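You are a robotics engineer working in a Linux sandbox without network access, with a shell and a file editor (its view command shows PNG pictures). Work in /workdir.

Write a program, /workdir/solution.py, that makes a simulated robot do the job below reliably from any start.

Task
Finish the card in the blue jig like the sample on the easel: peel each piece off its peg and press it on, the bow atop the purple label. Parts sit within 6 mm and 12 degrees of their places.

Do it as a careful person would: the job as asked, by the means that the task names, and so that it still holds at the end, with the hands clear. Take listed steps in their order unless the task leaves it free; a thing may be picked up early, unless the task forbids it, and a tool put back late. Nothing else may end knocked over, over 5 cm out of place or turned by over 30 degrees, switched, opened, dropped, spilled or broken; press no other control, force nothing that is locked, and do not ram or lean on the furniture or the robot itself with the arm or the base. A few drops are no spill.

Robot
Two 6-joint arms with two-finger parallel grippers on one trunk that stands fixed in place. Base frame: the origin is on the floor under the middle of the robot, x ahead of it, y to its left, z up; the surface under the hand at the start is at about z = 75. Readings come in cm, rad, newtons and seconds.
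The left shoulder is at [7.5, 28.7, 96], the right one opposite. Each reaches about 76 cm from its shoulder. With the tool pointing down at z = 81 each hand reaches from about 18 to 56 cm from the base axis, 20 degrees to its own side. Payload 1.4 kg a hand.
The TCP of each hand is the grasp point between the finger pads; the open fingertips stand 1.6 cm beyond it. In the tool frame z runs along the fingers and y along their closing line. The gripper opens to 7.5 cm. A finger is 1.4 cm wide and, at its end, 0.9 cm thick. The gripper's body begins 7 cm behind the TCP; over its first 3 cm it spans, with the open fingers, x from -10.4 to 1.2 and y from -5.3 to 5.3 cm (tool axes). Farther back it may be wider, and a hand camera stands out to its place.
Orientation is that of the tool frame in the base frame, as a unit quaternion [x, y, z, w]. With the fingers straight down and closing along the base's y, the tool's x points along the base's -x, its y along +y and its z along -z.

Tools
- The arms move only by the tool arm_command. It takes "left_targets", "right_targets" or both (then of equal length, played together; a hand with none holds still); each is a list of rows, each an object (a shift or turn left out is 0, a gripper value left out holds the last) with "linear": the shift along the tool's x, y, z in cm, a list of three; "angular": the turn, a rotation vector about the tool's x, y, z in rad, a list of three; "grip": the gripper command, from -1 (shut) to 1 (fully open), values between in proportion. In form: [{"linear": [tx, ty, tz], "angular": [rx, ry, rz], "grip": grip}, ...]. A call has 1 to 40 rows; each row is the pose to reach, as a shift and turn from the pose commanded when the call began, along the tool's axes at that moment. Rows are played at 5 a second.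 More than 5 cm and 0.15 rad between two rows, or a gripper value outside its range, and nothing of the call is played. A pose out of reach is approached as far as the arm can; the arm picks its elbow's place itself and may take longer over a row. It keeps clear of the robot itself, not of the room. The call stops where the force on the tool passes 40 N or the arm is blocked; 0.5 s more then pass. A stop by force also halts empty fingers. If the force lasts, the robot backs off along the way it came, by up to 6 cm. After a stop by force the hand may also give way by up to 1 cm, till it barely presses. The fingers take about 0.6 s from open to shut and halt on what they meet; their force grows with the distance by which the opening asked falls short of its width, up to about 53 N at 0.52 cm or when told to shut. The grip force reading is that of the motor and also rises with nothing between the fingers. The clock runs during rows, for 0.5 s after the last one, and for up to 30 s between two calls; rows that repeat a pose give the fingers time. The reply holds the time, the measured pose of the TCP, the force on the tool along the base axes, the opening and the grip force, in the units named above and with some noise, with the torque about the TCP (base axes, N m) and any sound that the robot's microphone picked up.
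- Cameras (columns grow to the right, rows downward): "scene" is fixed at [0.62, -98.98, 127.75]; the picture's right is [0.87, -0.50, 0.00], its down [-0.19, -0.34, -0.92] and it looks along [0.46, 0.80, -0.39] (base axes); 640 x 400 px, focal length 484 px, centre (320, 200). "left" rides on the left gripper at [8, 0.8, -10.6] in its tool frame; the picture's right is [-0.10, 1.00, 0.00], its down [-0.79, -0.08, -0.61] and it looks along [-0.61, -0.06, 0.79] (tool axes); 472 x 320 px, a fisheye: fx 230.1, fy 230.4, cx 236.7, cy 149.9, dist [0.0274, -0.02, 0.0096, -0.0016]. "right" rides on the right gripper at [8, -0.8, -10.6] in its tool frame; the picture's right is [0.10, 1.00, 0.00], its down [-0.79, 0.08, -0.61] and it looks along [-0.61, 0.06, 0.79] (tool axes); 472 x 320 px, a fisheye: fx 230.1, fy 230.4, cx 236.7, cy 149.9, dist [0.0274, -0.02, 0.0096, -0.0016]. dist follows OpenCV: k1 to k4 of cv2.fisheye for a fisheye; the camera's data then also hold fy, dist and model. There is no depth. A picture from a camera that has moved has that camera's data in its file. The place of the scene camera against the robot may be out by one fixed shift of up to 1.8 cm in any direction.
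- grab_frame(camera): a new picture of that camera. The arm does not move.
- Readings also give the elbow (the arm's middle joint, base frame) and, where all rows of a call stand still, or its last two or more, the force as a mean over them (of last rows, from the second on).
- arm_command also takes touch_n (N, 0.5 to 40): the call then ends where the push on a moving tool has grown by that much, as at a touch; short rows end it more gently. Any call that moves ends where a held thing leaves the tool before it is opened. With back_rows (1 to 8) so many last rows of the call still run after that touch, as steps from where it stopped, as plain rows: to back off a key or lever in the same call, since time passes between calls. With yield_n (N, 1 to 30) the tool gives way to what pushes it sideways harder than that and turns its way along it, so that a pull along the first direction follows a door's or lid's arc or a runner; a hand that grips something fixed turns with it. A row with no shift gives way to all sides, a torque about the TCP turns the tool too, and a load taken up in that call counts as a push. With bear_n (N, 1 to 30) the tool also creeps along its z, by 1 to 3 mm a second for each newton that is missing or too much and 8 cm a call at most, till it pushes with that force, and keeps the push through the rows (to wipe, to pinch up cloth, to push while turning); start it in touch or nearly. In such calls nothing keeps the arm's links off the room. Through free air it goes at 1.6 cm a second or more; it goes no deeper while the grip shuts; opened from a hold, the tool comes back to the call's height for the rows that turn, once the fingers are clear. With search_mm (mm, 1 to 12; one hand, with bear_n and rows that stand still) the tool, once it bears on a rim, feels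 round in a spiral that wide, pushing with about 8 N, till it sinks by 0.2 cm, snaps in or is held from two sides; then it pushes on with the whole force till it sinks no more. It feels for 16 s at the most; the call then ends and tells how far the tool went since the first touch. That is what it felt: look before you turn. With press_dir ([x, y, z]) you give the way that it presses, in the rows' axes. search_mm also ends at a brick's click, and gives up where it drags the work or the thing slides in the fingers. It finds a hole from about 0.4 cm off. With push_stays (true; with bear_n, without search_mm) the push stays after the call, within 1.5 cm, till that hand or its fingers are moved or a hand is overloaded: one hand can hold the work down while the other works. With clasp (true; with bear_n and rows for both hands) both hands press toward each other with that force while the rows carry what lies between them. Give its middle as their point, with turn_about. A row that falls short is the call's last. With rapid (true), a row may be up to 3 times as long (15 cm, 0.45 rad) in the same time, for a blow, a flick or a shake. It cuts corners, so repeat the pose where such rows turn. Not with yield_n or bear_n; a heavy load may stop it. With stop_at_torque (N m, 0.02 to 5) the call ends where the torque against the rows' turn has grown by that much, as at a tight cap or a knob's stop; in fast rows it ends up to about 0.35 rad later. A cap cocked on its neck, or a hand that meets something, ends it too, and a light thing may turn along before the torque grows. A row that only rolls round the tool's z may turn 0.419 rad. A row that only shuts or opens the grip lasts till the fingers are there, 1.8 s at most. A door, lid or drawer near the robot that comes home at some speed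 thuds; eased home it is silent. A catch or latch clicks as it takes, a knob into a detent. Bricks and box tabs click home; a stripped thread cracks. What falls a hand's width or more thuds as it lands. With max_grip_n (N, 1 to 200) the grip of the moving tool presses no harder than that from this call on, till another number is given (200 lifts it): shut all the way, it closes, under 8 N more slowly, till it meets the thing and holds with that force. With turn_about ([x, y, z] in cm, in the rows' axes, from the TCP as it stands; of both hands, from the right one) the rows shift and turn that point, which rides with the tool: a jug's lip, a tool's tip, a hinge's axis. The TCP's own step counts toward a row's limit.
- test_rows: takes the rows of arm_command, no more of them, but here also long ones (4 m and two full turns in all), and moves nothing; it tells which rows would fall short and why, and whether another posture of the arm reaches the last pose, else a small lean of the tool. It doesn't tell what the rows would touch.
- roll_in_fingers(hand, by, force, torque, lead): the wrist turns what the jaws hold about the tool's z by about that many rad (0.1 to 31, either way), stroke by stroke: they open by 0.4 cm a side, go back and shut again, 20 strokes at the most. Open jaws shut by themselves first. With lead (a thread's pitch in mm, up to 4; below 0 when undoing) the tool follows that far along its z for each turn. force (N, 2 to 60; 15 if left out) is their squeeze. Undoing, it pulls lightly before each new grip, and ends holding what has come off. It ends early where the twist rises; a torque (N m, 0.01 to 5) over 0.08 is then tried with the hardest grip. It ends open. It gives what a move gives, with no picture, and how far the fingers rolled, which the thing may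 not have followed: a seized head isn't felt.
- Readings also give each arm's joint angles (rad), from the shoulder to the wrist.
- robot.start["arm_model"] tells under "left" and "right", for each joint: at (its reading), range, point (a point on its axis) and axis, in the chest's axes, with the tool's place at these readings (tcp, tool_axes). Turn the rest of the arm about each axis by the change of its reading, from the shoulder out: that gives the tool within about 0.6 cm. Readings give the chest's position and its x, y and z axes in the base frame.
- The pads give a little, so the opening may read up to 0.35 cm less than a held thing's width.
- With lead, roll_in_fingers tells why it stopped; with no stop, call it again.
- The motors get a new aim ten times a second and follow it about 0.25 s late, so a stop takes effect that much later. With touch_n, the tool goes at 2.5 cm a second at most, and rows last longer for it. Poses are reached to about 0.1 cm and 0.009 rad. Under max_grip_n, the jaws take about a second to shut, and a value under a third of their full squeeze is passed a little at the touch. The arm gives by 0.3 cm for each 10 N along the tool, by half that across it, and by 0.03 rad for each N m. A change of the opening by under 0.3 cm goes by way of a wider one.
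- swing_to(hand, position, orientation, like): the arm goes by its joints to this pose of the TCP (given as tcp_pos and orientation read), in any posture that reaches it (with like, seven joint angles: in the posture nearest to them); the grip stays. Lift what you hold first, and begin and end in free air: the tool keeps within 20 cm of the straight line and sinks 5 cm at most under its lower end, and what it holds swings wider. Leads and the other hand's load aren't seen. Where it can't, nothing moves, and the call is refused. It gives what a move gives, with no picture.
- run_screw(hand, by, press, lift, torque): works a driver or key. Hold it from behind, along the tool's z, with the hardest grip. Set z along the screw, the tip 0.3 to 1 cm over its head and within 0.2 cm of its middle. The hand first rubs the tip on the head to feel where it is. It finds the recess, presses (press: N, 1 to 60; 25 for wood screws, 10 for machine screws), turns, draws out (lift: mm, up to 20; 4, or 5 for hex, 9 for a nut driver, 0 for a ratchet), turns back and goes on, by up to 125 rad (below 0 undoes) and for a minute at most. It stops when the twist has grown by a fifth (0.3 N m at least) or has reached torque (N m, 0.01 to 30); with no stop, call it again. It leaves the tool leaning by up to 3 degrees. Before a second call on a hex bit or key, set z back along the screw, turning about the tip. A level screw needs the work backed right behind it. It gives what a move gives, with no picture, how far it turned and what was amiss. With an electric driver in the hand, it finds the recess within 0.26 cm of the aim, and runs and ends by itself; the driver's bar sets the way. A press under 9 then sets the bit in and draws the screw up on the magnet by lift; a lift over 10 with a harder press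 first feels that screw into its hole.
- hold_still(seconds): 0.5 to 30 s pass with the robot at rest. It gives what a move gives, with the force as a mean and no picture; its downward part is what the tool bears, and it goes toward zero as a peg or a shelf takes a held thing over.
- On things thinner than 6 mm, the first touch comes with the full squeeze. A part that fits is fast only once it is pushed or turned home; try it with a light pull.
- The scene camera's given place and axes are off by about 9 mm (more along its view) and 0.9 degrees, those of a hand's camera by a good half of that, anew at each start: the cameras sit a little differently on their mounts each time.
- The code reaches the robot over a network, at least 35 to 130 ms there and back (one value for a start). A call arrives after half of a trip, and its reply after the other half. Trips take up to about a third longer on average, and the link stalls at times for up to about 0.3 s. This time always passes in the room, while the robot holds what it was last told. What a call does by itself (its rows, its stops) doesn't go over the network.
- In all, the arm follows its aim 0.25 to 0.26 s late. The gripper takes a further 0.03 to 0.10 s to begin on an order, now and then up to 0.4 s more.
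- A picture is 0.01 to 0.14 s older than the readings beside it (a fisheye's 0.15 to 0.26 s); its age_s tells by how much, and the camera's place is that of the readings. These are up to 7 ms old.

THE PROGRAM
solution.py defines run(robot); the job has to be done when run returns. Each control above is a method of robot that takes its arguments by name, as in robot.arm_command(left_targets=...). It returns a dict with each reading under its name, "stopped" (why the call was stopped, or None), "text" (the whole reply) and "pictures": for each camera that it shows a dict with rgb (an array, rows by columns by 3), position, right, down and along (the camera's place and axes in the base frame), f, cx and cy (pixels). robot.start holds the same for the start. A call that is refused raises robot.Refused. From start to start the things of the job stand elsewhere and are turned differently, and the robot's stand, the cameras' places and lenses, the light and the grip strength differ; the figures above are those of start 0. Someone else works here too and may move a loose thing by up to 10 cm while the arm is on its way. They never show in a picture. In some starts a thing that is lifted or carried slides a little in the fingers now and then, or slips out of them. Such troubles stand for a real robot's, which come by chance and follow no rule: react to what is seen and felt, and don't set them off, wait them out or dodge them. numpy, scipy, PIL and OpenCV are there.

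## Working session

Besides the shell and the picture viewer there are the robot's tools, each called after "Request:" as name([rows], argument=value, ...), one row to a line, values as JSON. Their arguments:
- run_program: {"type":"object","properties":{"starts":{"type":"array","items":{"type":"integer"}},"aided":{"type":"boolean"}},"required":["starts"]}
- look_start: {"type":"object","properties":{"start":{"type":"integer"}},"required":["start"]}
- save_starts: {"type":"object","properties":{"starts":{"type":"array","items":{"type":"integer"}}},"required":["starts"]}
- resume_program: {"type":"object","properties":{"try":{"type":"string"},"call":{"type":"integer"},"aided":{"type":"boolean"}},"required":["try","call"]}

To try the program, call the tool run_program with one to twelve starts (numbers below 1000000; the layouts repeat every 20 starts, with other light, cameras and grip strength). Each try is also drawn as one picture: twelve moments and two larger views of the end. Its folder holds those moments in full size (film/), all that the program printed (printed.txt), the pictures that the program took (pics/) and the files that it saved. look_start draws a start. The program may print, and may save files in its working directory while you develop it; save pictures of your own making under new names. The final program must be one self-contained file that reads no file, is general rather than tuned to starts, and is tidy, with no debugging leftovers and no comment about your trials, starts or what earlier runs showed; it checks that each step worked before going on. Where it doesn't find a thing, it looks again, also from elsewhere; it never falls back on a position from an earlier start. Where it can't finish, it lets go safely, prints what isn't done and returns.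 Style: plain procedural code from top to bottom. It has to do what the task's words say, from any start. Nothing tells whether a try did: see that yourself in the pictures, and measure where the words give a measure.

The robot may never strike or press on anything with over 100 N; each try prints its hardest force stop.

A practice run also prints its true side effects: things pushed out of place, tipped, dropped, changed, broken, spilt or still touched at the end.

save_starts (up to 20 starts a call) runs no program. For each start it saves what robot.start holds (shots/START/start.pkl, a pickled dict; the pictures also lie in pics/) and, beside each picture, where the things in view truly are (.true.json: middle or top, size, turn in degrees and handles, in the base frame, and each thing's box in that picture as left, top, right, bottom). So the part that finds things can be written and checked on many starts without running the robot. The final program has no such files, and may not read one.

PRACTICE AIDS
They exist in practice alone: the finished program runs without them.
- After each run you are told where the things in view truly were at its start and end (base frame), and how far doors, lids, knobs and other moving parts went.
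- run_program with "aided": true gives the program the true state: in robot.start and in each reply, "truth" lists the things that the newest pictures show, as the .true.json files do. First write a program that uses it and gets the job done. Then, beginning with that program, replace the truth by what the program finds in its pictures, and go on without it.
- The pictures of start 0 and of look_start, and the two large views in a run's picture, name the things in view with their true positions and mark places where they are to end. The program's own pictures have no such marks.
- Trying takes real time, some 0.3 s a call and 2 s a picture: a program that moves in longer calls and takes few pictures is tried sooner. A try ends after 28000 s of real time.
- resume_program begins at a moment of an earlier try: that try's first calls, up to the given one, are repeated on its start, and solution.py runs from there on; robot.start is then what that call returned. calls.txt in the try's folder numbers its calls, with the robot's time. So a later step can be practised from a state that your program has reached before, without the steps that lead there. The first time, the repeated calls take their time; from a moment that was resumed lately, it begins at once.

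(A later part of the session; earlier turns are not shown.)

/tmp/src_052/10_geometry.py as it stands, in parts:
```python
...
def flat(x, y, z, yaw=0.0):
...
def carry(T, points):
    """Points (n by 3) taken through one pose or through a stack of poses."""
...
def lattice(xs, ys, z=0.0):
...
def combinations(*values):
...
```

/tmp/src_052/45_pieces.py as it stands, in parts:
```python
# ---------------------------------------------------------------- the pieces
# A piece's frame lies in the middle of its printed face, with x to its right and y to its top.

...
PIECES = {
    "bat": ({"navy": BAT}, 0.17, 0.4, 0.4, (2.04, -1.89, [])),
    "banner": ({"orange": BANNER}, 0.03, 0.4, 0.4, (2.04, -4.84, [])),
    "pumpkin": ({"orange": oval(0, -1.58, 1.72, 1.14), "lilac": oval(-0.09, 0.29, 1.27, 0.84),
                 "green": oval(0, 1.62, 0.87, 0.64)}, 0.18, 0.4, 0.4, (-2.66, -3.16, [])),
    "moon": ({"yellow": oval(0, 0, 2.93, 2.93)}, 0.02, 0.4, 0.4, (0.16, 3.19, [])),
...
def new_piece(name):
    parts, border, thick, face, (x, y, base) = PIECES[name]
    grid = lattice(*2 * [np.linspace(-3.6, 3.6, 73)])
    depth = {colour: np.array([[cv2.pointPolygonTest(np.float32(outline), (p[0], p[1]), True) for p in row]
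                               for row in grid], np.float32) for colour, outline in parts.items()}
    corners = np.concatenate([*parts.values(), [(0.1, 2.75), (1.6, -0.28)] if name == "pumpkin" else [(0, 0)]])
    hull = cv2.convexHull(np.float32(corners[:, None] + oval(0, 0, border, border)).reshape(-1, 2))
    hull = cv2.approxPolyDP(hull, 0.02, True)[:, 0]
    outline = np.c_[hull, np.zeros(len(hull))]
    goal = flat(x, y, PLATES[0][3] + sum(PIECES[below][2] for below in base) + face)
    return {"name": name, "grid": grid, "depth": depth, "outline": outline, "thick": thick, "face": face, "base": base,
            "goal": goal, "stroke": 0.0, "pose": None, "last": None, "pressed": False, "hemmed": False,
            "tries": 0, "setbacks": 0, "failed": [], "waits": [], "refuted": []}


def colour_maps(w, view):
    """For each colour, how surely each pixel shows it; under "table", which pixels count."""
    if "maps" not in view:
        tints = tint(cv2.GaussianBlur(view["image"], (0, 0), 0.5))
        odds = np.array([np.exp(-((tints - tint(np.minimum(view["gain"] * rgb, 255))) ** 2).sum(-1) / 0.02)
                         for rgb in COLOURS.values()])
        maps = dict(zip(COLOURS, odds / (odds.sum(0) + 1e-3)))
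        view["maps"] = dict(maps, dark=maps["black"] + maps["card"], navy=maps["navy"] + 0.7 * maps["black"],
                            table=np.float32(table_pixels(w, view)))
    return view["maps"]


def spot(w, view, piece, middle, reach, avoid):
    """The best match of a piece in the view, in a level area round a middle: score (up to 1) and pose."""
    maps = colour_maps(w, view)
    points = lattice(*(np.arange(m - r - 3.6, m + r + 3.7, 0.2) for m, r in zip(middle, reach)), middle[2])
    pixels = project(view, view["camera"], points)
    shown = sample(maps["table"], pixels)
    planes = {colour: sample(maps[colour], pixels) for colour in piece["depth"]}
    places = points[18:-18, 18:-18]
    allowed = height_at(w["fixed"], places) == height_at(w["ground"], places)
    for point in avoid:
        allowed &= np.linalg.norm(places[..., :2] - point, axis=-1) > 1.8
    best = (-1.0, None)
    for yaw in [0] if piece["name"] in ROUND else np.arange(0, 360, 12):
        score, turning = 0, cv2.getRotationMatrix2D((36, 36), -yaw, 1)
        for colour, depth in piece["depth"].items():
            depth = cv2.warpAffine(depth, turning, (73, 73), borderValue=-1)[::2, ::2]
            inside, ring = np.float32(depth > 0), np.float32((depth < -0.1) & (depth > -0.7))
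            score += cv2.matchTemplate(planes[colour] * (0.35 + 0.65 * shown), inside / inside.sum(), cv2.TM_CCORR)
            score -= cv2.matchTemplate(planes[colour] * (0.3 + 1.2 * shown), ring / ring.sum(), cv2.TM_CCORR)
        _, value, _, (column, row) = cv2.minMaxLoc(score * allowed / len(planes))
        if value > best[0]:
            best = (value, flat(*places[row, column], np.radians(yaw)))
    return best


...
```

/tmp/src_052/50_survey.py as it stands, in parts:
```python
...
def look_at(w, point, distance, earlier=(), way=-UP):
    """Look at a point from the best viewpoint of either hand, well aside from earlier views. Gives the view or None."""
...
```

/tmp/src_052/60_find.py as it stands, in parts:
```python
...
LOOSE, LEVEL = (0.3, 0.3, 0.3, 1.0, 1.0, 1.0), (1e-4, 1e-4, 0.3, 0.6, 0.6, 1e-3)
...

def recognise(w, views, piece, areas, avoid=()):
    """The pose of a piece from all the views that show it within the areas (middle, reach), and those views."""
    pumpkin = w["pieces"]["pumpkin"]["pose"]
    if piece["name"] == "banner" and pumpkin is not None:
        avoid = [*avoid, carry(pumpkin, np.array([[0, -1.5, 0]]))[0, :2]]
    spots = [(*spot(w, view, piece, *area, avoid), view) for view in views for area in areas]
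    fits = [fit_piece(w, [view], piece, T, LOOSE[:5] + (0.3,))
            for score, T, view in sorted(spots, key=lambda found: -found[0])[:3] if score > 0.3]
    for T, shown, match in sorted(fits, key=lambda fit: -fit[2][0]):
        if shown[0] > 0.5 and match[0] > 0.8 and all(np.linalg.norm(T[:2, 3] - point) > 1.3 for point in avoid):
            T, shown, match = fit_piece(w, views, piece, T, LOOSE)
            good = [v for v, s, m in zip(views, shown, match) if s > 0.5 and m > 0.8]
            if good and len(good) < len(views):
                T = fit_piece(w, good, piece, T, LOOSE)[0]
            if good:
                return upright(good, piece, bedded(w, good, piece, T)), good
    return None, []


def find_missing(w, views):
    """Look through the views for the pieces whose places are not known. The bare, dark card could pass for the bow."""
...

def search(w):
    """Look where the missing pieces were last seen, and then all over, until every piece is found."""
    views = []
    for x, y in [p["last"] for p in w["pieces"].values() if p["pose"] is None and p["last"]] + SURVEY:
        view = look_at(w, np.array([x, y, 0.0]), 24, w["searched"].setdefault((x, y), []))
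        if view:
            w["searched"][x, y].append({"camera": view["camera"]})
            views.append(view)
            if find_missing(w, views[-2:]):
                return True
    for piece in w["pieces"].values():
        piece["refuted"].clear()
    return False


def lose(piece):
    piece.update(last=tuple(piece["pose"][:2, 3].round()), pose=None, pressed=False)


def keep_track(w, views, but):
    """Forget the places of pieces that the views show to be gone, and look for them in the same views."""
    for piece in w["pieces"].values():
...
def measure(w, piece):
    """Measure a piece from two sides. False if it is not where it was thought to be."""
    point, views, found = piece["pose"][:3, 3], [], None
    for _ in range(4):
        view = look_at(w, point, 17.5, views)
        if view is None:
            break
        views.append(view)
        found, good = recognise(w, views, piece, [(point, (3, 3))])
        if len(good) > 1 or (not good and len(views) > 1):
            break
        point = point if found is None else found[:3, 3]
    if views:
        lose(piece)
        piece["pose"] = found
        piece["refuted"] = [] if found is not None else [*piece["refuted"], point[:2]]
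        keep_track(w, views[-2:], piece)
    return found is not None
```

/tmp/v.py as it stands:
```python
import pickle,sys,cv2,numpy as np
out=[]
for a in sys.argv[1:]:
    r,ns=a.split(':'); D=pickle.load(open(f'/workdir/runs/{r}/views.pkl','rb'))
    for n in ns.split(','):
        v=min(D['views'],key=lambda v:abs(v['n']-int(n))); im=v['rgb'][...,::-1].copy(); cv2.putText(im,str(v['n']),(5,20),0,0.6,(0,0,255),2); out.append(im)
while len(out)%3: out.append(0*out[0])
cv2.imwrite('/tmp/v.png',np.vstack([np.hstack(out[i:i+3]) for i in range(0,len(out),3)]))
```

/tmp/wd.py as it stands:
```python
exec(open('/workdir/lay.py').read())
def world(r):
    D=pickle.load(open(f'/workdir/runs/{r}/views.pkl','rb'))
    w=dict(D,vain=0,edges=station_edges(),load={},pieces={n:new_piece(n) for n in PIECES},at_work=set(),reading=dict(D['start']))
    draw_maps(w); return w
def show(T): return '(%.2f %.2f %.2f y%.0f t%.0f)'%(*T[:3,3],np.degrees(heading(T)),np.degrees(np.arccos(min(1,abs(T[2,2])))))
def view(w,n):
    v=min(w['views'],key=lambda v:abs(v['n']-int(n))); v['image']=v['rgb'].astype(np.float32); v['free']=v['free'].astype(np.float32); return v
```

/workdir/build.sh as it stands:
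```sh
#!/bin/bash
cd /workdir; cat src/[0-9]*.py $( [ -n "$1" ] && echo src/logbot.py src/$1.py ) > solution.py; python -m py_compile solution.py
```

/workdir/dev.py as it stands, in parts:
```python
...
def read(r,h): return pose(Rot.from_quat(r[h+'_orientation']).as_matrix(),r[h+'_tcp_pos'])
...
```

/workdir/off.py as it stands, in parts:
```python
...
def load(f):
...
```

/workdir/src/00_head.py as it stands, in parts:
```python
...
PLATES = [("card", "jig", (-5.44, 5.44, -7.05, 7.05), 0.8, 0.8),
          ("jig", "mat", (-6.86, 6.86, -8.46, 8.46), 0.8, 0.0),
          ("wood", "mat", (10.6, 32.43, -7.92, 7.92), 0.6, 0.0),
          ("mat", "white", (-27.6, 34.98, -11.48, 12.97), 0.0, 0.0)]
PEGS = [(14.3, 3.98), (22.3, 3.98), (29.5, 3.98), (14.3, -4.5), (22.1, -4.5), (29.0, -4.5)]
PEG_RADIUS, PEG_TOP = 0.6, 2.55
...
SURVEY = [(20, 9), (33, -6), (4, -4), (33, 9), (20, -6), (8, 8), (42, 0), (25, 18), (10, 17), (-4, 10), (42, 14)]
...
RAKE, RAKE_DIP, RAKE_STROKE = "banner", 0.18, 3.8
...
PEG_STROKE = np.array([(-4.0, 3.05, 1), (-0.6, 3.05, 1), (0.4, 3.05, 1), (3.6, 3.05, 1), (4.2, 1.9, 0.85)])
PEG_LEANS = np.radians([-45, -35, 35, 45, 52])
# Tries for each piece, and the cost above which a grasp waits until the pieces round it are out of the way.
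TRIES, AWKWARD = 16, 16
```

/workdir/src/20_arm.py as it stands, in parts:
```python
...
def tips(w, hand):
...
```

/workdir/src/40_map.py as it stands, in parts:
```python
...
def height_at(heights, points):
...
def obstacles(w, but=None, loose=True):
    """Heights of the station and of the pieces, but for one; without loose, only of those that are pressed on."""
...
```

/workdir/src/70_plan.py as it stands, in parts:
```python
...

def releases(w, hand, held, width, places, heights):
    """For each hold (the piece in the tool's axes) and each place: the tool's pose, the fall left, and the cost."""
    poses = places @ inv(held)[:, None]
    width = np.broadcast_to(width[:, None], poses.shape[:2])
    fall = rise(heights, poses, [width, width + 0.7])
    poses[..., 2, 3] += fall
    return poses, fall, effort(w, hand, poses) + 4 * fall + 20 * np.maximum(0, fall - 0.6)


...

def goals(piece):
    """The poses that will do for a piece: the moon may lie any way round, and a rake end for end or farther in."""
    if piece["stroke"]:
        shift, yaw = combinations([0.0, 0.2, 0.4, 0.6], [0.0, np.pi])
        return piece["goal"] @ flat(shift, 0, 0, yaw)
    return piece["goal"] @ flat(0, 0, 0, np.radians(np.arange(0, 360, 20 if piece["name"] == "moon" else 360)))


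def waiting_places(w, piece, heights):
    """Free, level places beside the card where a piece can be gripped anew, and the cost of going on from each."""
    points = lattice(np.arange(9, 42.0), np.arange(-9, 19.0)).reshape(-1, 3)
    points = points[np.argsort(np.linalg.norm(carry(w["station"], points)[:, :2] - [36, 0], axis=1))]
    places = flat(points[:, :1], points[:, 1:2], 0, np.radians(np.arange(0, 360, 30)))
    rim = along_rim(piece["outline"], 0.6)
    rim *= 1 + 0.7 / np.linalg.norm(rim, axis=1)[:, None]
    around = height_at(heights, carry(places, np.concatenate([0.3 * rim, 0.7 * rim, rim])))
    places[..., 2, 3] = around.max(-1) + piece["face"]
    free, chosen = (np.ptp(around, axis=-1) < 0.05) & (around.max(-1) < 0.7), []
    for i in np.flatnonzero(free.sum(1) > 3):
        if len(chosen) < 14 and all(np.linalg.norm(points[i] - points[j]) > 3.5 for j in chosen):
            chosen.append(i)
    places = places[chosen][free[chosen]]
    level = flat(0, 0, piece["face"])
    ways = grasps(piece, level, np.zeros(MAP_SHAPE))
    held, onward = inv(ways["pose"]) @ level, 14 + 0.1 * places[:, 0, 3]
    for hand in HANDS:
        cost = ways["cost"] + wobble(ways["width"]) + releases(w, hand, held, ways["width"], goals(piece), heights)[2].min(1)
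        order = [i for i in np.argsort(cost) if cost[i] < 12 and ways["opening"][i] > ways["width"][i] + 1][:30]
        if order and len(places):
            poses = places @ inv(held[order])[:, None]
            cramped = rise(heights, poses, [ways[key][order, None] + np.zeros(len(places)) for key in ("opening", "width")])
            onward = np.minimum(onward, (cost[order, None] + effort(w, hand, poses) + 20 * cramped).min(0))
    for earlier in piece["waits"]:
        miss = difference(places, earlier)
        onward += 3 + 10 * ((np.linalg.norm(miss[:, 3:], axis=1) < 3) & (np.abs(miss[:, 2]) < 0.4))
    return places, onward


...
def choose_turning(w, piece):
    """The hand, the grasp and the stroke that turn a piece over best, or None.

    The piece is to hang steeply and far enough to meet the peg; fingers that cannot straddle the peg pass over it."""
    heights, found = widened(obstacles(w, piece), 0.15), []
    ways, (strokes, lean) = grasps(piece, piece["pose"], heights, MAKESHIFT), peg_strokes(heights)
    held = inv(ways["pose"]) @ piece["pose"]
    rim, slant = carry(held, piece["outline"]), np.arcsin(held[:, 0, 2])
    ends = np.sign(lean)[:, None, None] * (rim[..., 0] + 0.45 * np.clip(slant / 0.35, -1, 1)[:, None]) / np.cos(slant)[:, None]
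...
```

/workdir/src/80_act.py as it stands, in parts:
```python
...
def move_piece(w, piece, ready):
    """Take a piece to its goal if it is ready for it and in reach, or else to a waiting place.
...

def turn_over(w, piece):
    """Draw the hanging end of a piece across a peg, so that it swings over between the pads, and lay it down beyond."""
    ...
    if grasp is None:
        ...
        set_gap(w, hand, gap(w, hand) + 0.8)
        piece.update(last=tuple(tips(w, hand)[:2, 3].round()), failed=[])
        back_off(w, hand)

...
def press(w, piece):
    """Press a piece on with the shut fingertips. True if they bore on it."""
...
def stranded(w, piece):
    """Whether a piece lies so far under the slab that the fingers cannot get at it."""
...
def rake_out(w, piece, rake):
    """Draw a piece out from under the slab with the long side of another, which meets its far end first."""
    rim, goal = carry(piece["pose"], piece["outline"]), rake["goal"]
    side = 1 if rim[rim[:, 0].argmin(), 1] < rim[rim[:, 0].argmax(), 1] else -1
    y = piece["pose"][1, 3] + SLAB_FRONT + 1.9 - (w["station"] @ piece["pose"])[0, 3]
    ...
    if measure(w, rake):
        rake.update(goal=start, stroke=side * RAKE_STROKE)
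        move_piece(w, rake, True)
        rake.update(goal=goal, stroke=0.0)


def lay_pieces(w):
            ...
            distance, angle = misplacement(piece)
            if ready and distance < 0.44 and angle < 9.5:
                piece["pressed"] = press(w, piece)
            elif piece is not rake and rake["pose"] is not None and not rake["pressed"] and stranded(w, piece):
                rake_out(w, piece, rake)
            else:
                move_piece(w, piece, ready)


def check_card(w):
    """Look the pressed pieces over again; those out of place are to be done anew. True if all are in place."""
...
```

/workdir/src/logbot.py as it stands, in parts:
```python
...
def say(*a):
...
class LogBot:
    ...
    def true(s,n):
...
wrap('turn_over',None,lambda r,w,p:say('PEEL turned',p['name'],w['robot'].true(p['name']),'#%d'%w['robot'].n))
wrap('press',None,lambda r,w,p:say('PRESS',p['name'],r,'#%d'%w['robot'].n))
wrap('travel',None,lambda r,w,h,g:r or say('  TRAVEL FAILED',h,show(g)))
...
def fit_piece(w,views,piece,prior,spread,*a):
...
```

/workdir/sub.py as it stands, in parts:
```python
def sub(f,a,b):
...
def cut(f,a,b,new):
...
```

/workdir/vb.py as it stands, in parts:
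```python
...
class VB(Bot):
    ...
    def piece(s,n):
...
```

View /tmp/v.png

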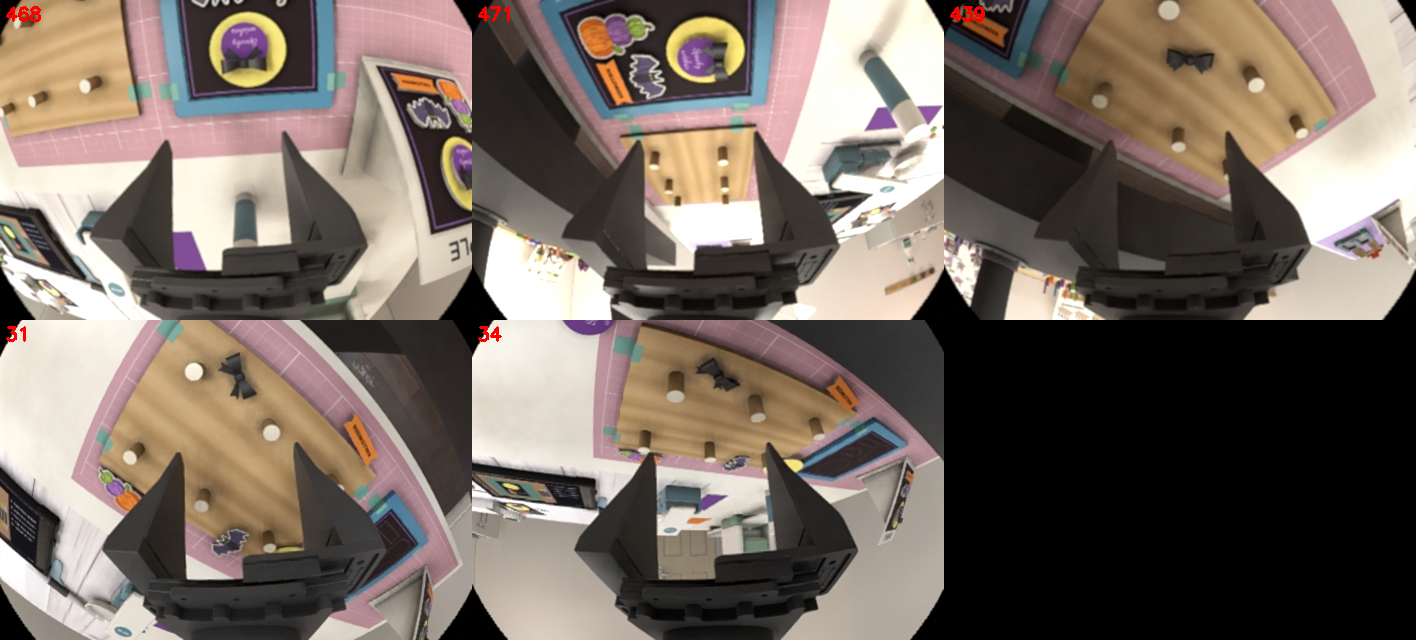

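```bash
cd /workdir; cat > /tmp/tails.py <<'EOF'
exec(open('/tmp/wd.py').read())
import re,sys,os
def tails(w, views, piece, colour, cut, blurs):
    depth = np.where(piece["grid"][..., 1] < cut, piece["depth"]["dark"], -9)
    T,s,m=fit_piece(w, views, dict(piece, depth={colour: depth}), piece["pose"], (1e-4,1e-4,0.05,0.5,0.5,1.0), blurs)
    return T[2,3]-piece['pose'][2,3]
out=[]
for f in sorted(glob.glob('runs/0[3-5]*/views.pkl')):
    r=f.split('/')[1]
    if int(r[:3])<34: continue
    L=[l for l in open(f.replace('views.pkl','log.txt')) if l.startswith('MEASURE bow') and ' True ' in l]
    if not L: continue
    w=world(r)
    for l in L:
        m=re.search(r'True \((\S+) (\S+) (\S+) y(\S+) t(\S+)\) true\((\S+) (\S+) (\S+) y(\S+) t(\S+)\).*#(\d+)',l)
        if not m: continue
        x,y,z,yaw,t,X,Y,Z,YAW,TT,n=map(float,m.groups())
        if t>1: continue
        vs=[view(w,v['n']) for v in w['views'] if v['n']<=n][-2:]
        p=w['pieces']['bow']; p['pose']=flat(x,y,z,np.radians(yaw))
        for v in vs:
            M=colour_maps(w,v); M['dg']=M['dark']+M['grey']; M['dn']=M['dark']+M['grey']+0.5*M['navy']
        out.append((*[tails(w,vs,p,*a) for a in [('dark',-0.3,(0.2,0.12)),('dg',-0.3,(0.2,0.12)),('dg',-0.4,(0.2,0.12)),('dark',-0.4,(0.3,0.12)),('dark',-0.2,(0.3,0.12))]],TT,r,int(n)))
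        for v in vs: v.pop('maps',None); v.pop('image',None)
out.sort()
print(len(out)); print(np.percentile([o[:5] for o in out if o[5]<90],[0,5,25,50,75,95,100],axis=0))
for o in out[-8:]: print(np.array(o[:5]),*o[5:])
EOF
time python /tmp/tails.py
```

```text
46
[[-0.41 -0.41 -0.41 -0.42 -0.39]
 [-0.29 -0.27 -0.26 -0.3  -0.28]
 [-0.24 -0.22 -0.22 -0.23 -0.23]
 [-0.18 -0.15 -0.16 -0.19 -0.17]
 [-0.11 -0.11 -0.11 -0.13 -0.11]
 [-0.03 -0.03 -0.03 -0.02 -0.04]
 [-0.    0.05  0.    0.02 -0.03]]
[-0.06 -0.07 -0.06 -0.06 -0.06] 3.0 049_start17 82
[-0.04 -0.03 -0.01 -0.02 -0.05] 3.0 049_start17 183
[-0.03 -0.02 -0.04 -0.03 -0.04] 0.0 049_start17 210
[-0.03 -0.03 -0.03 -0.   -0.03] 0.0 036_start17 61
[-0.   -0.02  0.    0.02 -0.03] 3.0 049_start17 189
[0.21 0.14 0.2  0.26 0.13] 180.0 056_start6 84
[0.26 0.16 0.18 0.27 0.18] 180.0 056_start6 72
[0.27 0.28 0.29 0.24 0.23] 180.0 056_start6 120
real	1m9.580s
user	1m7.122s
sys	0m1.627s
```

```bash
cd /workdir; grep -hE "(MEASURE bow|found bow|result bow|turned bow)" runs/*/log.txt | grep -oE "true\([^)]*\)" | grep -oE "t[0-9]+\)" | tr -d 't)' | sort -n | uniq -c | awk '{printf "%s:%s ",$2,$1}'; echo; python - <<'EOF'
import json,glob
for f in glob.glob('/workdir/shots/0/pics/*.true.json'):
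    for t in json.load(open(f))['things']:
        if 'bow' in t['name'] or 'bat' in t['name']: print({k:v for k,v in t.items() if k!='box'})
EOF
grep -E "^(GRASP bow|PICK bow|PEEL.*bow|  held)" runs/055_start*/log.txt runs/056_start*/log.txt | grep -A4 "GRASP bow" | cut -c1-210 | head -60
```

```text
0:396 1:1 2:1 3:7 6:1 17:6 21:1 31:28 40:2 43:2 150:1 158:1 180:17 
{'name': 'bat sticker', 'centre': [25.8, -5.7, 75.8], 'size': [4.8, 2.8, 0.4], 'yaw': 173.0, 'tilt': 0, 'foot_top_z': [75.6, 76.0]}
{'name': 'ribbon bow', 'centre': [40.5, -3.1, 75.4], 'size': [3.4, 2.0, 0.8], 'yaw': 134.0, 'tilt': 0, 'foot_top_z': [75.0, 75.8]}
{'name': 'bat sticker', 'centre': [25.8, -5.7, 75.8], 'size': [4.8, 2.8, 0.4], 'yaw': 173.0, 'tilt': 0, 'foot_top_z': [75.6, 76.0]}
{'name': 'ribbon bow', 'centre': [40.5, -3.1, 75.4], 'size': [3.4, 2.0, 0.8], 'yaw': 134.0, 'tilt': 0, 'foot_top_z': [75.0, 75.8]}
{'name': 'bat sticker', 'centre': [25.8, -5.7, 75.8], 'size': [4.8, 2.8, 0.4], 'yaw': 173.0, 'tilt': 0, 'foot_top_z': [75.6, 76.0]}
{'name': 'ribbon bow', 'centre': [40.5, -3.1, 75.4], 'size': [3.4, 2.0, 0.8], 'yaw': 134.0, 'tilt': 0, 'foot_top_z': [75.0, 75.8]}
runs/055_start2/log.txt:GRASP bow ready turn left cost 9.7 final 0 fall 0 w 1.0/2.3 lean -19 (15.02 -6.60 0.97 y117 t20) ['(13.11 8.01 3.20 y-75 t52)', '(14.04 4.53 3.20 y-75 t52)', '(14.30 3.57 3.20 y-75 t52)'
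runs/055_start2/log.txt:  held (-0.36 0.23 -0.05 y8 t20) -> (-0.36 0.31 -0.05 y0 t20) gap 0.79 at (15.54 -6.77 2.91 y119 t0) true(15.5 -6.8 3.1 y115 t1)
runs/055_start2/log.txt:PICK bow ok #49
runs/055_start2/log.txt:PEEL turned bow true(14.8 0.7 1.0 y-86 t0) #59
runs/055_start2/log.txt:PEEL result bow true(14.8 0.7 1.0 y-86 t0) #65
--
runs/055_start4/log.txt:GRASP bow ready turn right cost 10.1 final 0 fall 0 w 1.0/1.7 lean -9 (26.39 -6.23 0.86 y-37 t10) ['(10.22 -5.49 3.20 y15 t52)', '(13.69 -4.56 3.20 y15 t52)', '(14.66 -4.30 3.20 y15 t52)
runs/055_start4/log.txt:  held (-0.20 -0.40 -0.08 y173 t10) -> (-0.23 -0.31 -0.08 y180 t10) gap 0.85 at (26.38 -5.86 2.86 y143 t0) true(26.4 -5.9 3.0 y149 t2)
runs/055_start4/log.txt:PICK bow ok #49
runs/055_start4/log.txt:PEEL turned bow true(16.4 -3.5 1.0 y-160 t0) #58
runs/055_start4/log.txt:PEEL result bow true(16.4 -3.5 1.0 y-160 t0) #64
--
runs/056_start2/log.txt:GRASP bow ready turn left cost 11.9 final 0 fall 0 w 1.0/2.3 lean -19 (15.02 -6.61 0.97 y117 t20) ['(26.14 5.12 3.05 y-165 t52)', '(22.85 4.24 3.05 y-165 t52)', '(21.89 3.98 3.05 y-165 t
runs/056_start2/log.txt:  held (-0.35 0.20 -0.02 y7 t20) -> (-0.44 0.31 -0.05 y0 t20) gap 0.79 at (15.49 -6.88 3.05 y119 t0) true(15.5 -6.9 3.2 y115 t1)
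runs/056_start2/log.txt:PICK bow ok #52
runs/056_start2/log.txt:PEEL turned bow true(19.6 3.6 1.0 y-173 t0) #60
runs/056_start2/log.txt:PEEL result bow true(19.6 3.6 1.0 y-173 t0) #66
runs/056_start2/log.txt:GRASP bow ready turn right cost 9.8 final 0 fall 0 w 2.5/3.8 lean -19 (20.28 3.53 0.88 y47 t20) ['(23.30 7.85 2.55 y-105 t52)', '(22.42 4.57 2.55 y-105 t52)', '(22.16 3.60 2.55 y-105 t52
runs/056_start2/log.txt:PICK bow FAILED #90
runs/056_start2/log.txt:PEEL turned bow true(19.5 3.7 1.0 y-133 t0) #90
runs/056_start2/log.txt:GRASP bow ready turn right cost 12.2 final 0 fall 0 w 3.5/4.8 lean 19 (19.39 3.76 0.88 y-38 t20) ['(24.45 7.36 2.55 y60 t35)', '(22.75 4.42 2.55 y60 t35)', '(22.25 3.55 2.55 y60 t35)', '
runs/056_start2/log.txt:  held (0.16 0.05 -0.08 y97 t20) -> (0.15 0.04 -0.08 y93 t20) gap 3.35 at (19.58 3.71 2.71 y-131 t0) true(19.6 3.8 2.8 y-133 t1)
runs/056_start2/log.txt:PICK bow ok #109
runs/056_start2/log.txt:PEEL turned bow true(21.6 2.8 1.0 y-44 t0) #117
runs/056_start2/log.txt:PEEL result bow true(21.6 2.8 1.0 y-44 t0) #123
runs/056_start2/log.txt:GRASP bow ready turn right cost 1.8 final 0 fall 0 w 3.4/4.7 lean -8 (21.75 2.91 1.04 y-133 t8) ['(23.33 7.85 2.55 y-105 t52)', '(22.45 4.56 2.55 y-105 t52)', '(22.19 3.60 2.55 y-105 t52
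runs/056_start2/log.txt:  held (0.10 0.03 -0.06 y-90 t22) -> (0.22 -0.01 -0.01 y-90 t22) gap 3.27 at (21.49 2.74 2.99 y-44 t14) true(21.6 2.8 2.9 y-44 t0)
runs/056_start2/log.txt:PICK bow ok #146
runs/056_start2/log.txt:PEEL turned bow true(20.8 2.8 1.9 y21 t43) #150
runs/056_start2/log.txt:PEEL result bow true(20.8 2.8 1.9 y21 t43) #156
--
runs/056_start6/log.txt:GRASP bow ready turn right cost 7.8 final 0 fall 0 w 3.4/4.7 lean -19 (21.94 -0.74 0.97 y-65 t20) ['(18.30 3.97 2.55 y-0 t52)', '(21.70 3.97 2.55 y-0 t52)', '(22.70 3.97 2.55 y-0 t52)', 
runs/056_start6/log.txt:  held (-0.61 -0.02 0.37 y-90 t21) -> (-0.61 -0.49 0.37 y-87 t21) gap 2.13 at (21.88 0.24 2.41 y22 t2) true(22.0 0.2 2.7 y24 t13)
runs/056_start6/log.txt:PICK bow ok #49
runs/056_start6/log.txt:PEEL turned bow true(27.1 4.6 1.0 y104 t180) #60
runs/056_start6/log.txt:PEEL result bow true(27.1 4.6 1.0 y104 t180) #66
runs/056_start6/log.txt:GRASP bow ready turn right cost 6.4 final 0 fall 0 w 3.5/4.8 lean 27 (26.98 4.67 0.97 y7 t28) ['(33.50 4.16 2.55 y-0 t45)', '(30.10 4.16 2.55 y-0 t45)', '(29.10 4.16 2.55 y-0 t45)', '(25
runs/056_start6/log.txt:PICK bow FAILED #78
runs/056_start6/log.txt:PEEL turned bow true(27.1 4.6 1.0 y104 t180) #78
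runs/056_start6/log.txt:GRASP bow ready turn right cost 7.0 final 0 fall 0 w 3.5/4.8 lean -19 (26.95 4.67 0.88 y-173 t20) ['(18.30 3.80 2.55 y-0 t52)', '(21.70 3.80 2.55 y-0 t52)', '(22.70 3.80 2.55 y-0 t52)', 
runs/056_start6/log.txt:  held (-0.12 -0.16 -0.12 y-97 t20) -> (0.02 -0.03 -0.07 y-96 t20) gap 3.39 at (27.09 4.78 2.84 y-77 t0) true(27.1 4.8 2.9 y103 t180)
runs/056_start6/log.txt:PICK bow ok #99
runs/056_start6/log.txt:PEEL turned bow true(19.3 4.6 1.0 y-170 t180) #108
runs/056_start6/log.txt:PEEL result bow true(19.3 4.6 1.0 y-170 t180) #114
runs/056_start6/log.txt:GRASP bow ready turn right cost 7.2 final 0 fall 0 w 3.5/4.8 lean -19 (19.21 4.92 0.88 y-75 t20) ['(18.30 4.10 2.55 y-0 t52)', '(21.70 4.10 2.55 y-0 t52)', '(22.70 4.10 2.55 y-0 t52)', '
runs/056_start6/log.txt:  held (0.44 0.04 0.17 y-85 t20) -> None gap 0.41 at None true(19.3 4.4 1.0 y-165 t180)
runs/056_start6/log.txt:PICK bow FAILED #135
runs/056_start6/log.txt:PEEL turned bow true(19.3 4.4 1.0 y-165 t180) #135
runs/056_start6/log.txt:  held (-0.26 0.01 -0.30 y47 t20) -> (-0.17 -0.02 -0.27 y47 t20) gap 5.73 at (12.38 13.65 2.34 y0 t0) true(12.4 13.7 2.2 y171 t1)
```

```bash
cd /workdir; grep -hE "PEEL result" runs/055_start2/log.txt runs/055_start4/log.txt runs/056_start2/log.txt runs/056_start6/log.txt | grep t1[0-9][0-9]; python /tmp/v.py 052_start99:140,146,217 055_start2:105,166,204 056_start2:200 056_start6:172,207
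```

```text
PEEL result label true(21.0 -0.4 0.8 y-27 t180) #105
PEEL result banner true(17.6 4.7 2.9 y-163 t120) #166
PEEL result label true(24.2 -1.3 0.8 y3 t180) #107
PEEL result bat true(29.0 -7.8 0.8 y-148 t180) #146
PEEL result moon true(15.4 -0.1 0.8 y-64 t180) #200
PEEL result bow true(27.1 4.6 1.0 y104 t180) #66
PEEL result bow true(19.3 4.6 1.0 y-170 t180) #114
PEEL result moon true(17.7 -3.4 0.8 y71 t180) #172
PEEL result bat true(25.9 1.8 0.8 y29 t180) #207
```

View /tmp/v.png

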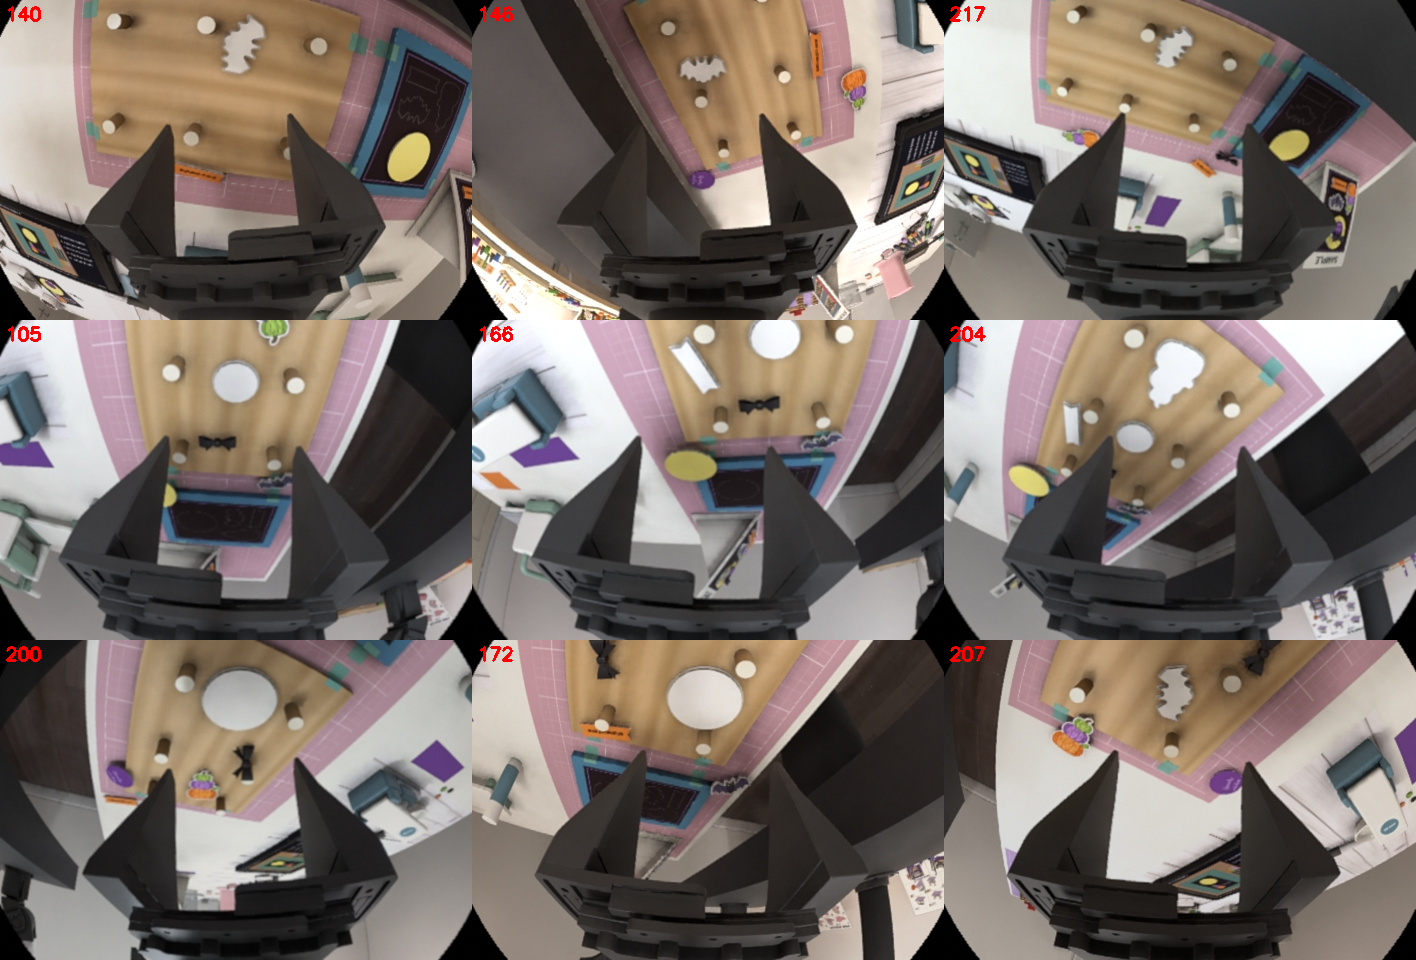

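```bash
cd /workdir; rm -rf src_bak_056; cp -r src src_bak_056; cat sub.py; cat > /tmp/p.py <<'EOF'
from sub import *
# --- models
sub('src/45_pieces.py','''    goal = flat(x, y, PLATES[0][3] + sum(PIECES[below][2] for below in base) + face)
    return {"name": name, "grid": grid, "depth": depth, "outline": outline, "thick": thick, "face": face, "base": base,
            "goal": goal, "stroke": 0.0, "pose": None, "last": None, "pressed": False, "hemmed": False,
            "tries": 0, "setbacks": 0, "failed": [], "waits": [], "refuted": []}
''','''    back = depth if name == "bow" else {"pale": np.max(list(depth.values()), 0) + np.float32(border)}
    goal = flat(x, y, PLATES[0][3] + sum(PIECES[below][2] for below in base) + face)
    aims = goal @ flat(0, 0, 0, np.radians(np.arange(0, 360, 20 if name == "moon" else 360)))
    return {"name": name, "grid": grid, "sides": (depth, back), "outline": outline, "thick": thick, "face": face,
            "base": base, "goal": goal, "aims": aims, "stroke": 0.0, "pose": None, "face_down": False, "last": None,
            "pressed": False, "hemmed": False, "tries": 0, "setbacks": 0, "failed": [], "waits": [], "refuted": []}


def upper_side(piece):
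    """For each colour of the side that is up, how deep within it each point of the piece's grid lies."""
    return piece["sides"][piece["face_down"]]
''')
sub('src/45_pieces.py','''navy=maps["navy"] + 0.7 * maps["black"],
                            table=''','''navy=maps["navy"] + 0.7 * maps["black"],
                            pale=maps["white"] + 0.7 * maps["grey"], table=''')
sub('src/45_pieces.py','for colour in piece["depth"]}','for colour in upper_side(piece)}')
s=open('src/45_pieces.py').read().replace('piece["depth"].items()','upper_side(piece).items()'); open('src/45_pieces.py','w').write(s)
sub('src/45_pieces.py',"# A piece's frame lies in the middle of its printed face, with x to its right and y to its top.","# A piece's frame lies in the middle of its upper side, with x to its right and y to its top.")
# --- finding
sub('src/60_find.py','''def recognise(''','''def tails_up(w, views, bow):
    """Whether the bow lies on its face. Its outline is then the same, but its tails are above its loops."""
    tails = {"dark": np.where(bow["grid"][..., 1] < -0.4, upper_side(bow)["dark"], -9)}
    T = fit_piece(w, views, dict(bow, sides=(tails, tails)), bow["pose"], (1e-4, 1e-4, 0.05, 0.5, 0.5, 1.0))[0]
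    return bool(T[2, 3] > bow["pose"][2, 3] + 0.13)


def recognise(''')
cut('src/60_find.py','def search(w):','def lose(piece)','''def search(w):
    """Look where the missing pieces were last seen, and then all over; in the end look for their backs as well."""
    views, missing = [], [piece for piece in w["pieces"].values() if piece["pose"] is None]
    for x, y in [piece["last"] for piece in missing if piece["last"]] + SURVEY:
        view = look_at(w, np.array([x, y, 0.0]), 24, w["searched"].setdefault((x, y), []))
        if view:
            w["searched"][x, y].append({"camera": view["camera"]})
            views.append(view)
            if find_missing(w, views[-2:]):
                return True
    for piece in missing:
        piece["face_down"] ^= piece["pose"] is None
    if any(find_missing(w, views[i:i + 2]) for i in range(len(views))):
        return True
    for piece in missing:
        piece["face_down"] &= piece["pose"] is not None
        piece["refuted"].clear()
    return False


''')
sub('src/60_find.py','''        piece["pose"] = found
''','''        piece["pose"] = found
        if piece["name"] == "bow":
            piece["face_down"] = len(good) > 1 and bool(found[2, 2] > 0.999) and tails_up(w, good, piece)
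''')
# --- planning
cut('src/70_plan.py','def goals(piece):','def waiting_places','')
s=open('src/70_plan.py').read().replace('goals(piece)','piece["aims"]').replace('heights, MAKESHIFT)','heights)'); open('src/70_plan.py','w').write(s)
sub('src/80_act.py','''    rim, goal = carry(piece["pose"], piece["outline"]), rake["goal"]
''','''    rim = carry(piece["pose"], piece["outline"])
''')
sub('src/80_act.py','''        rake.update(goal=start, stroke=side * RAKE_STROKE)
        move_piece(w, rake, True)
        rake.update(goal=goal, stroke=0.0)
''','''        shift, yaw = combinations([0.0, 0.2, 0.4, 0.6], [0.0, np.pi])
        send(w, rake, start @ flat(shift, 0, 0, yaw), side * RAKE_STROKE)
''')
sub('src/80_act.py','''def turn_over(w, piece):''','''def send(w, piece, aims, stroke=0.0):
    """Take a piece to the handiest of other poses than its goal."""
    usual = piece["aims"]
    piece.update(aims=aims, stroke=stroke)
    move_piece(w, piece, True)
    piece.update(aims=usual, stroke=0.0)


def tip_off_peg(w, bow):
    """Set the bow on the brink of a peg, so that it tips off and lands on its other side."""
    peg, yaw = combinations(np.arange(len(PEGS)), np.radians(np.arange(0, 360, 20)))
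    aims = flat(*np.array(PEGS)[peg].T, PEG_TOP + bow["face"], yaw) @ flat(0, BRINK, 0)
    landing = lattice(np.linspace(-2.2, 2.2, 9), np.sign(BRINK) * np.linspace(0.6, 4, 7)).reshape(-1, 3)
    free = np.ptp(height_at(obstacles(w, bow), carry(aims, landing)), axis=1) < 0.05
    send(w, bow, aims[free] if free.any() else aims)


def turn_over(w, piece):''')
sub('src/80_act.py','''        piece.update(last=tuple(tips(w, hand)[:2, 3].round()), failed=[])''','''        piece.update(last=tuple(tips(w, hand)[:2, 3].round()), face_down=False, failed=[])''')
sub('src/80_act.py','''            if ready and distance < 0.44 and angle < 9.5:
                piece["pressed"] = press(w, piece)
            elif piece is not rake and rake["pose"] is not None and not rake["pressed"] and stranded(w, piece):
                rake_out(w, piece, rake)
''','''            if piece is not rake and rake["pose"] is not None and not rake["pressed"] and stranded(w, piece):
                rake_out(w, piece, rake)
            elif piece["face_down"]:
                (tip_off_peg if piece["name"] == "bow" else turn_over)(w, piece)
            elif ready and distance < 0.44 and angle < 9.5:
                piece["pressed"] = press(w, piece)
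''')
sub('src/00_head.py','''PEG_LEANS = np.radians([-45, -35, 35, 45, 52])
''','''PEG_LEANS = np.radians([-45, -35, 35, 45, 52])
# The bow's place along its y from the middle of a peg, at which it tips off.
BRINK = 0.6
''')
EOF
PYTHONPATH=. python /tmp/p.py && cat > /tmp/backs.py <<'EOF'
exec(open('/tmp/wd.py').read())
import time
for r,name,ns,true in [('052_start99','bat',(140,143),None),('052_start99','bat',(143,146),None),('052_start99','bat',(217,232),None),('055_start2','label',(102,105),(21.0,-0.4)),('055_start2','banner',(163,166),(17.6,4.7,2.9)),('055_start2','banner',(201,204),None),('055_start2','pumpkin',(201,204),None),('055_start4','label',(104,107),(24.2,-1.3)),('055_start4','bat',(143,146),(29,-7.8,-148)),('056_start2','moon',(197,200),(15.4,-0.1)),('056_start6','moon',(169,172),(17.7,-3.4)),('056_start6','bat',(204,207),(25.9,1.8,29))]:
    w=world(r); vs=[view(w,n) for n in ns]; p=w['pieces'][name]; p['face_down']=True
    areas = [((20, 6, 0.7), (32, 19)), ((22, 0, PEG_TOP + 0.4), (9, 6))]
    T,good=recognise(w,vs,p,areas)
    print(r,name,[round(spot(w,v,p,*areas[0],[])[0],2) for v in vs],None if T is None else (show(T),len(good),fit_piece(w,vs,p,T,LOOSE)[1:]),true)
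EOF
python /tmp/backs.py
```

```text
def sub(f,a,b):
    s=open(f).read(); assert s.count(a)==1,(f,a,s.count(a)); open(f,'w').write(s.replace(a,b))
def cut(f,a,b,new):
    s=open(f).read(); assert s.count(a)==1,(f,a,s.count(a)); i=s.index(a); j=s.index(b,i+len(a)) if b else len(s); open(f,'w').write(s[:i]+new+s[j:])
052_start99 bat [0.79, 0.71] ('(19.51 -3.37 1.00 y74 t0)', 2, (array([1., 1.]), array([0.98, 0.96]))) None
052_start99 bat [0.71, 0.72] ('(19.49 -3.36 1.00 y74 t0)', 2, (array([1., 1.]), array([0.96, 0.97]))) None
052_start99 bat [0.73, 0.72] ('(19.57 -3.47 1.00 y74 t0)', 2, (array([1., 1.]), array([0.97, 0.96]))) None
055_start2 label [0.76, 0.83] ('(21.05 -0.46 1.00 y24 t0)', 2, (array([1., 1.]), array([0.97, 0.98]))) (21.0, -0.4)
055_start2 banner [0.76, 0.75] ('(19.06 5.26 1.00 y-160 t0)', 2, (array([1., 1.]), array([0.99, 0.98]))) (17.6, 4.7, 2.9)
055_start2 banner [0.51, 0.67] ('(19.15 5.24 1.00 y-160 t0)', 2, (array([0.81, 1.  ]), array([0.89, 0.96]))) None
055_start2 pumpkin [0.71, 0.73] ('(27.78 0.24 1.00 y97 t0)', 2, (array([1., 1.]), array([0.9, 0.9]))) None
055_start4 label [0.82, 0.74] ('(24.30 -1.37 1.00 y122 t0)', 2, (array([1., 1.]), array([0.99, 0.95]))) (24.2, -1.3)
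055_start4 bat [0.52, 0.48] ('(24.37 -1.92 1.00 y-43 t0)', 1, (array([1., 1.]), array([0.63, 0.81]))) (29, -7.8, -148)
056_start2 moon [0.83, 0.74] ('(15.32 -0.08 1.00 y0 t0)', 2, (array([1., 1.]), array([0.99, 0.96]))) (15.4, -0.1)
056_start6 moon [0.81, 0.83] ('(17.77 -3.34 1.00 y0 t0)', 2, (array([1., 1.]), array([0.99, 0.98]))) (17.7, -3.4)
056_start6 bat [0.74, 0.66] ('(25.88 1.78 1.00 y-151 t0)', 2, (array([1., 1.]), array([0.98, 0.95]))) (25.9, 1.8, 29)
```

```bash
cd /workdir; cat > /tmp/backs2.py <<'EOF'
exec(open('/tmp/wd.py').read())
import time
for r in ['054_start106','054_start107','054_start108','052_start79','049_start17']:
    w=world(r); vs=[view(w,v['n']) for v in w['views'] if v['tips'][2,3]>7][:14]
    t=time.time()
    for i in range(0,len(vs),2):
        for n,p in w['pieces'].items(): p.update(face_down=True,pose=None)
        w['pieces']['bow']['pose']=flat(-40,-40,0)
        find_missing(w,vs[i:i+2])
        for n,p in w['pieces'].items():
            if n!='bow' and p['pose'] is not None: print(r,vs[i]['n'],n,show(p['pose']),fit_piece(w,vs[i:i+2],p,p['pose'],LOOSE)[1:])
    print(r,len(vs),time.time()-t)
EOF
python /tmp/backs2.py
cat > src/deep.py <<'EOF'

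def finish_card(w):
    global BRINK
    search(w)
    p=w['pieces']['bow']
    for k in range(16):
        BRINK=[0.6,-0.9,0.45,-1.05,0.75,-0.75,0.3,-1.2][k%8]
        if p['pose'] is None: search(w)
        if p['pose'] is None: break
        if not measure(w,p):
            search(w)
            if p['pose'] is None or not measure(w,p): continue
        say('PEEL state',p['face_down'],show(p['pose']),w['robot'].true('bow'),'next',BRINK,'#%d'%w['robot'].n)
        p['hemmed']=True
        tip_off_peg(w,p)
EOF
sed -i "s/^wrap('press'/wrap('tails_up',None,lambda r,w,v,p:say('  tails',r,w['robot'].true('bow')))\nwrap('press'/" src/logbot.py; ./build.sh deep
```

```text
054_start106 16 banner (-8.09 1.55 0.72 y62 t10) (array([0.98, 0.87]), array([0.68, 0.85]))
054_start106 110 banner (27.88 13.67 0.40 y-160 t0) (array([0.7, 1. ]), array([0.87, 0.81]))
054_start106 12 19.273918867111206
054_start107 16 banner (-5.29 5.28 1.63 y-121 t13) (array([0.55, 0.67]), array([0.4 , 0.82]))
054_start107 10 14.318959712982178
054_start108 16 banner (-7.43 5.51 1.31 y63 t6) (array([0.99, 0.9 ]), array([0.76, 0.83]))
054_start108 11 14.24830412864685
052_start79 10 11.444499015808105
049_start17 2 2.316281795501709
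```

```bash
cd /workdir; cat > /tmp/p.py <<'EOF'
from sub import *
sub('src/60_find.py','''    spots = [(*spot(''','''    least = 0.87 if "pale" in upper_side(piece) else 0.8
    spots = [(*spot(''')
sub('src/60_find.py','match[0] > 0.8 and all(','match[0] > least and all(')
sub('src/60_find.py','if s > 0.5 and m > 0.8]','if s > 0.5 and m > least]')
EOF
PYTHONPATH=. python /tmp/p.py; ./build.sh deep
```

```text
(no output)
```

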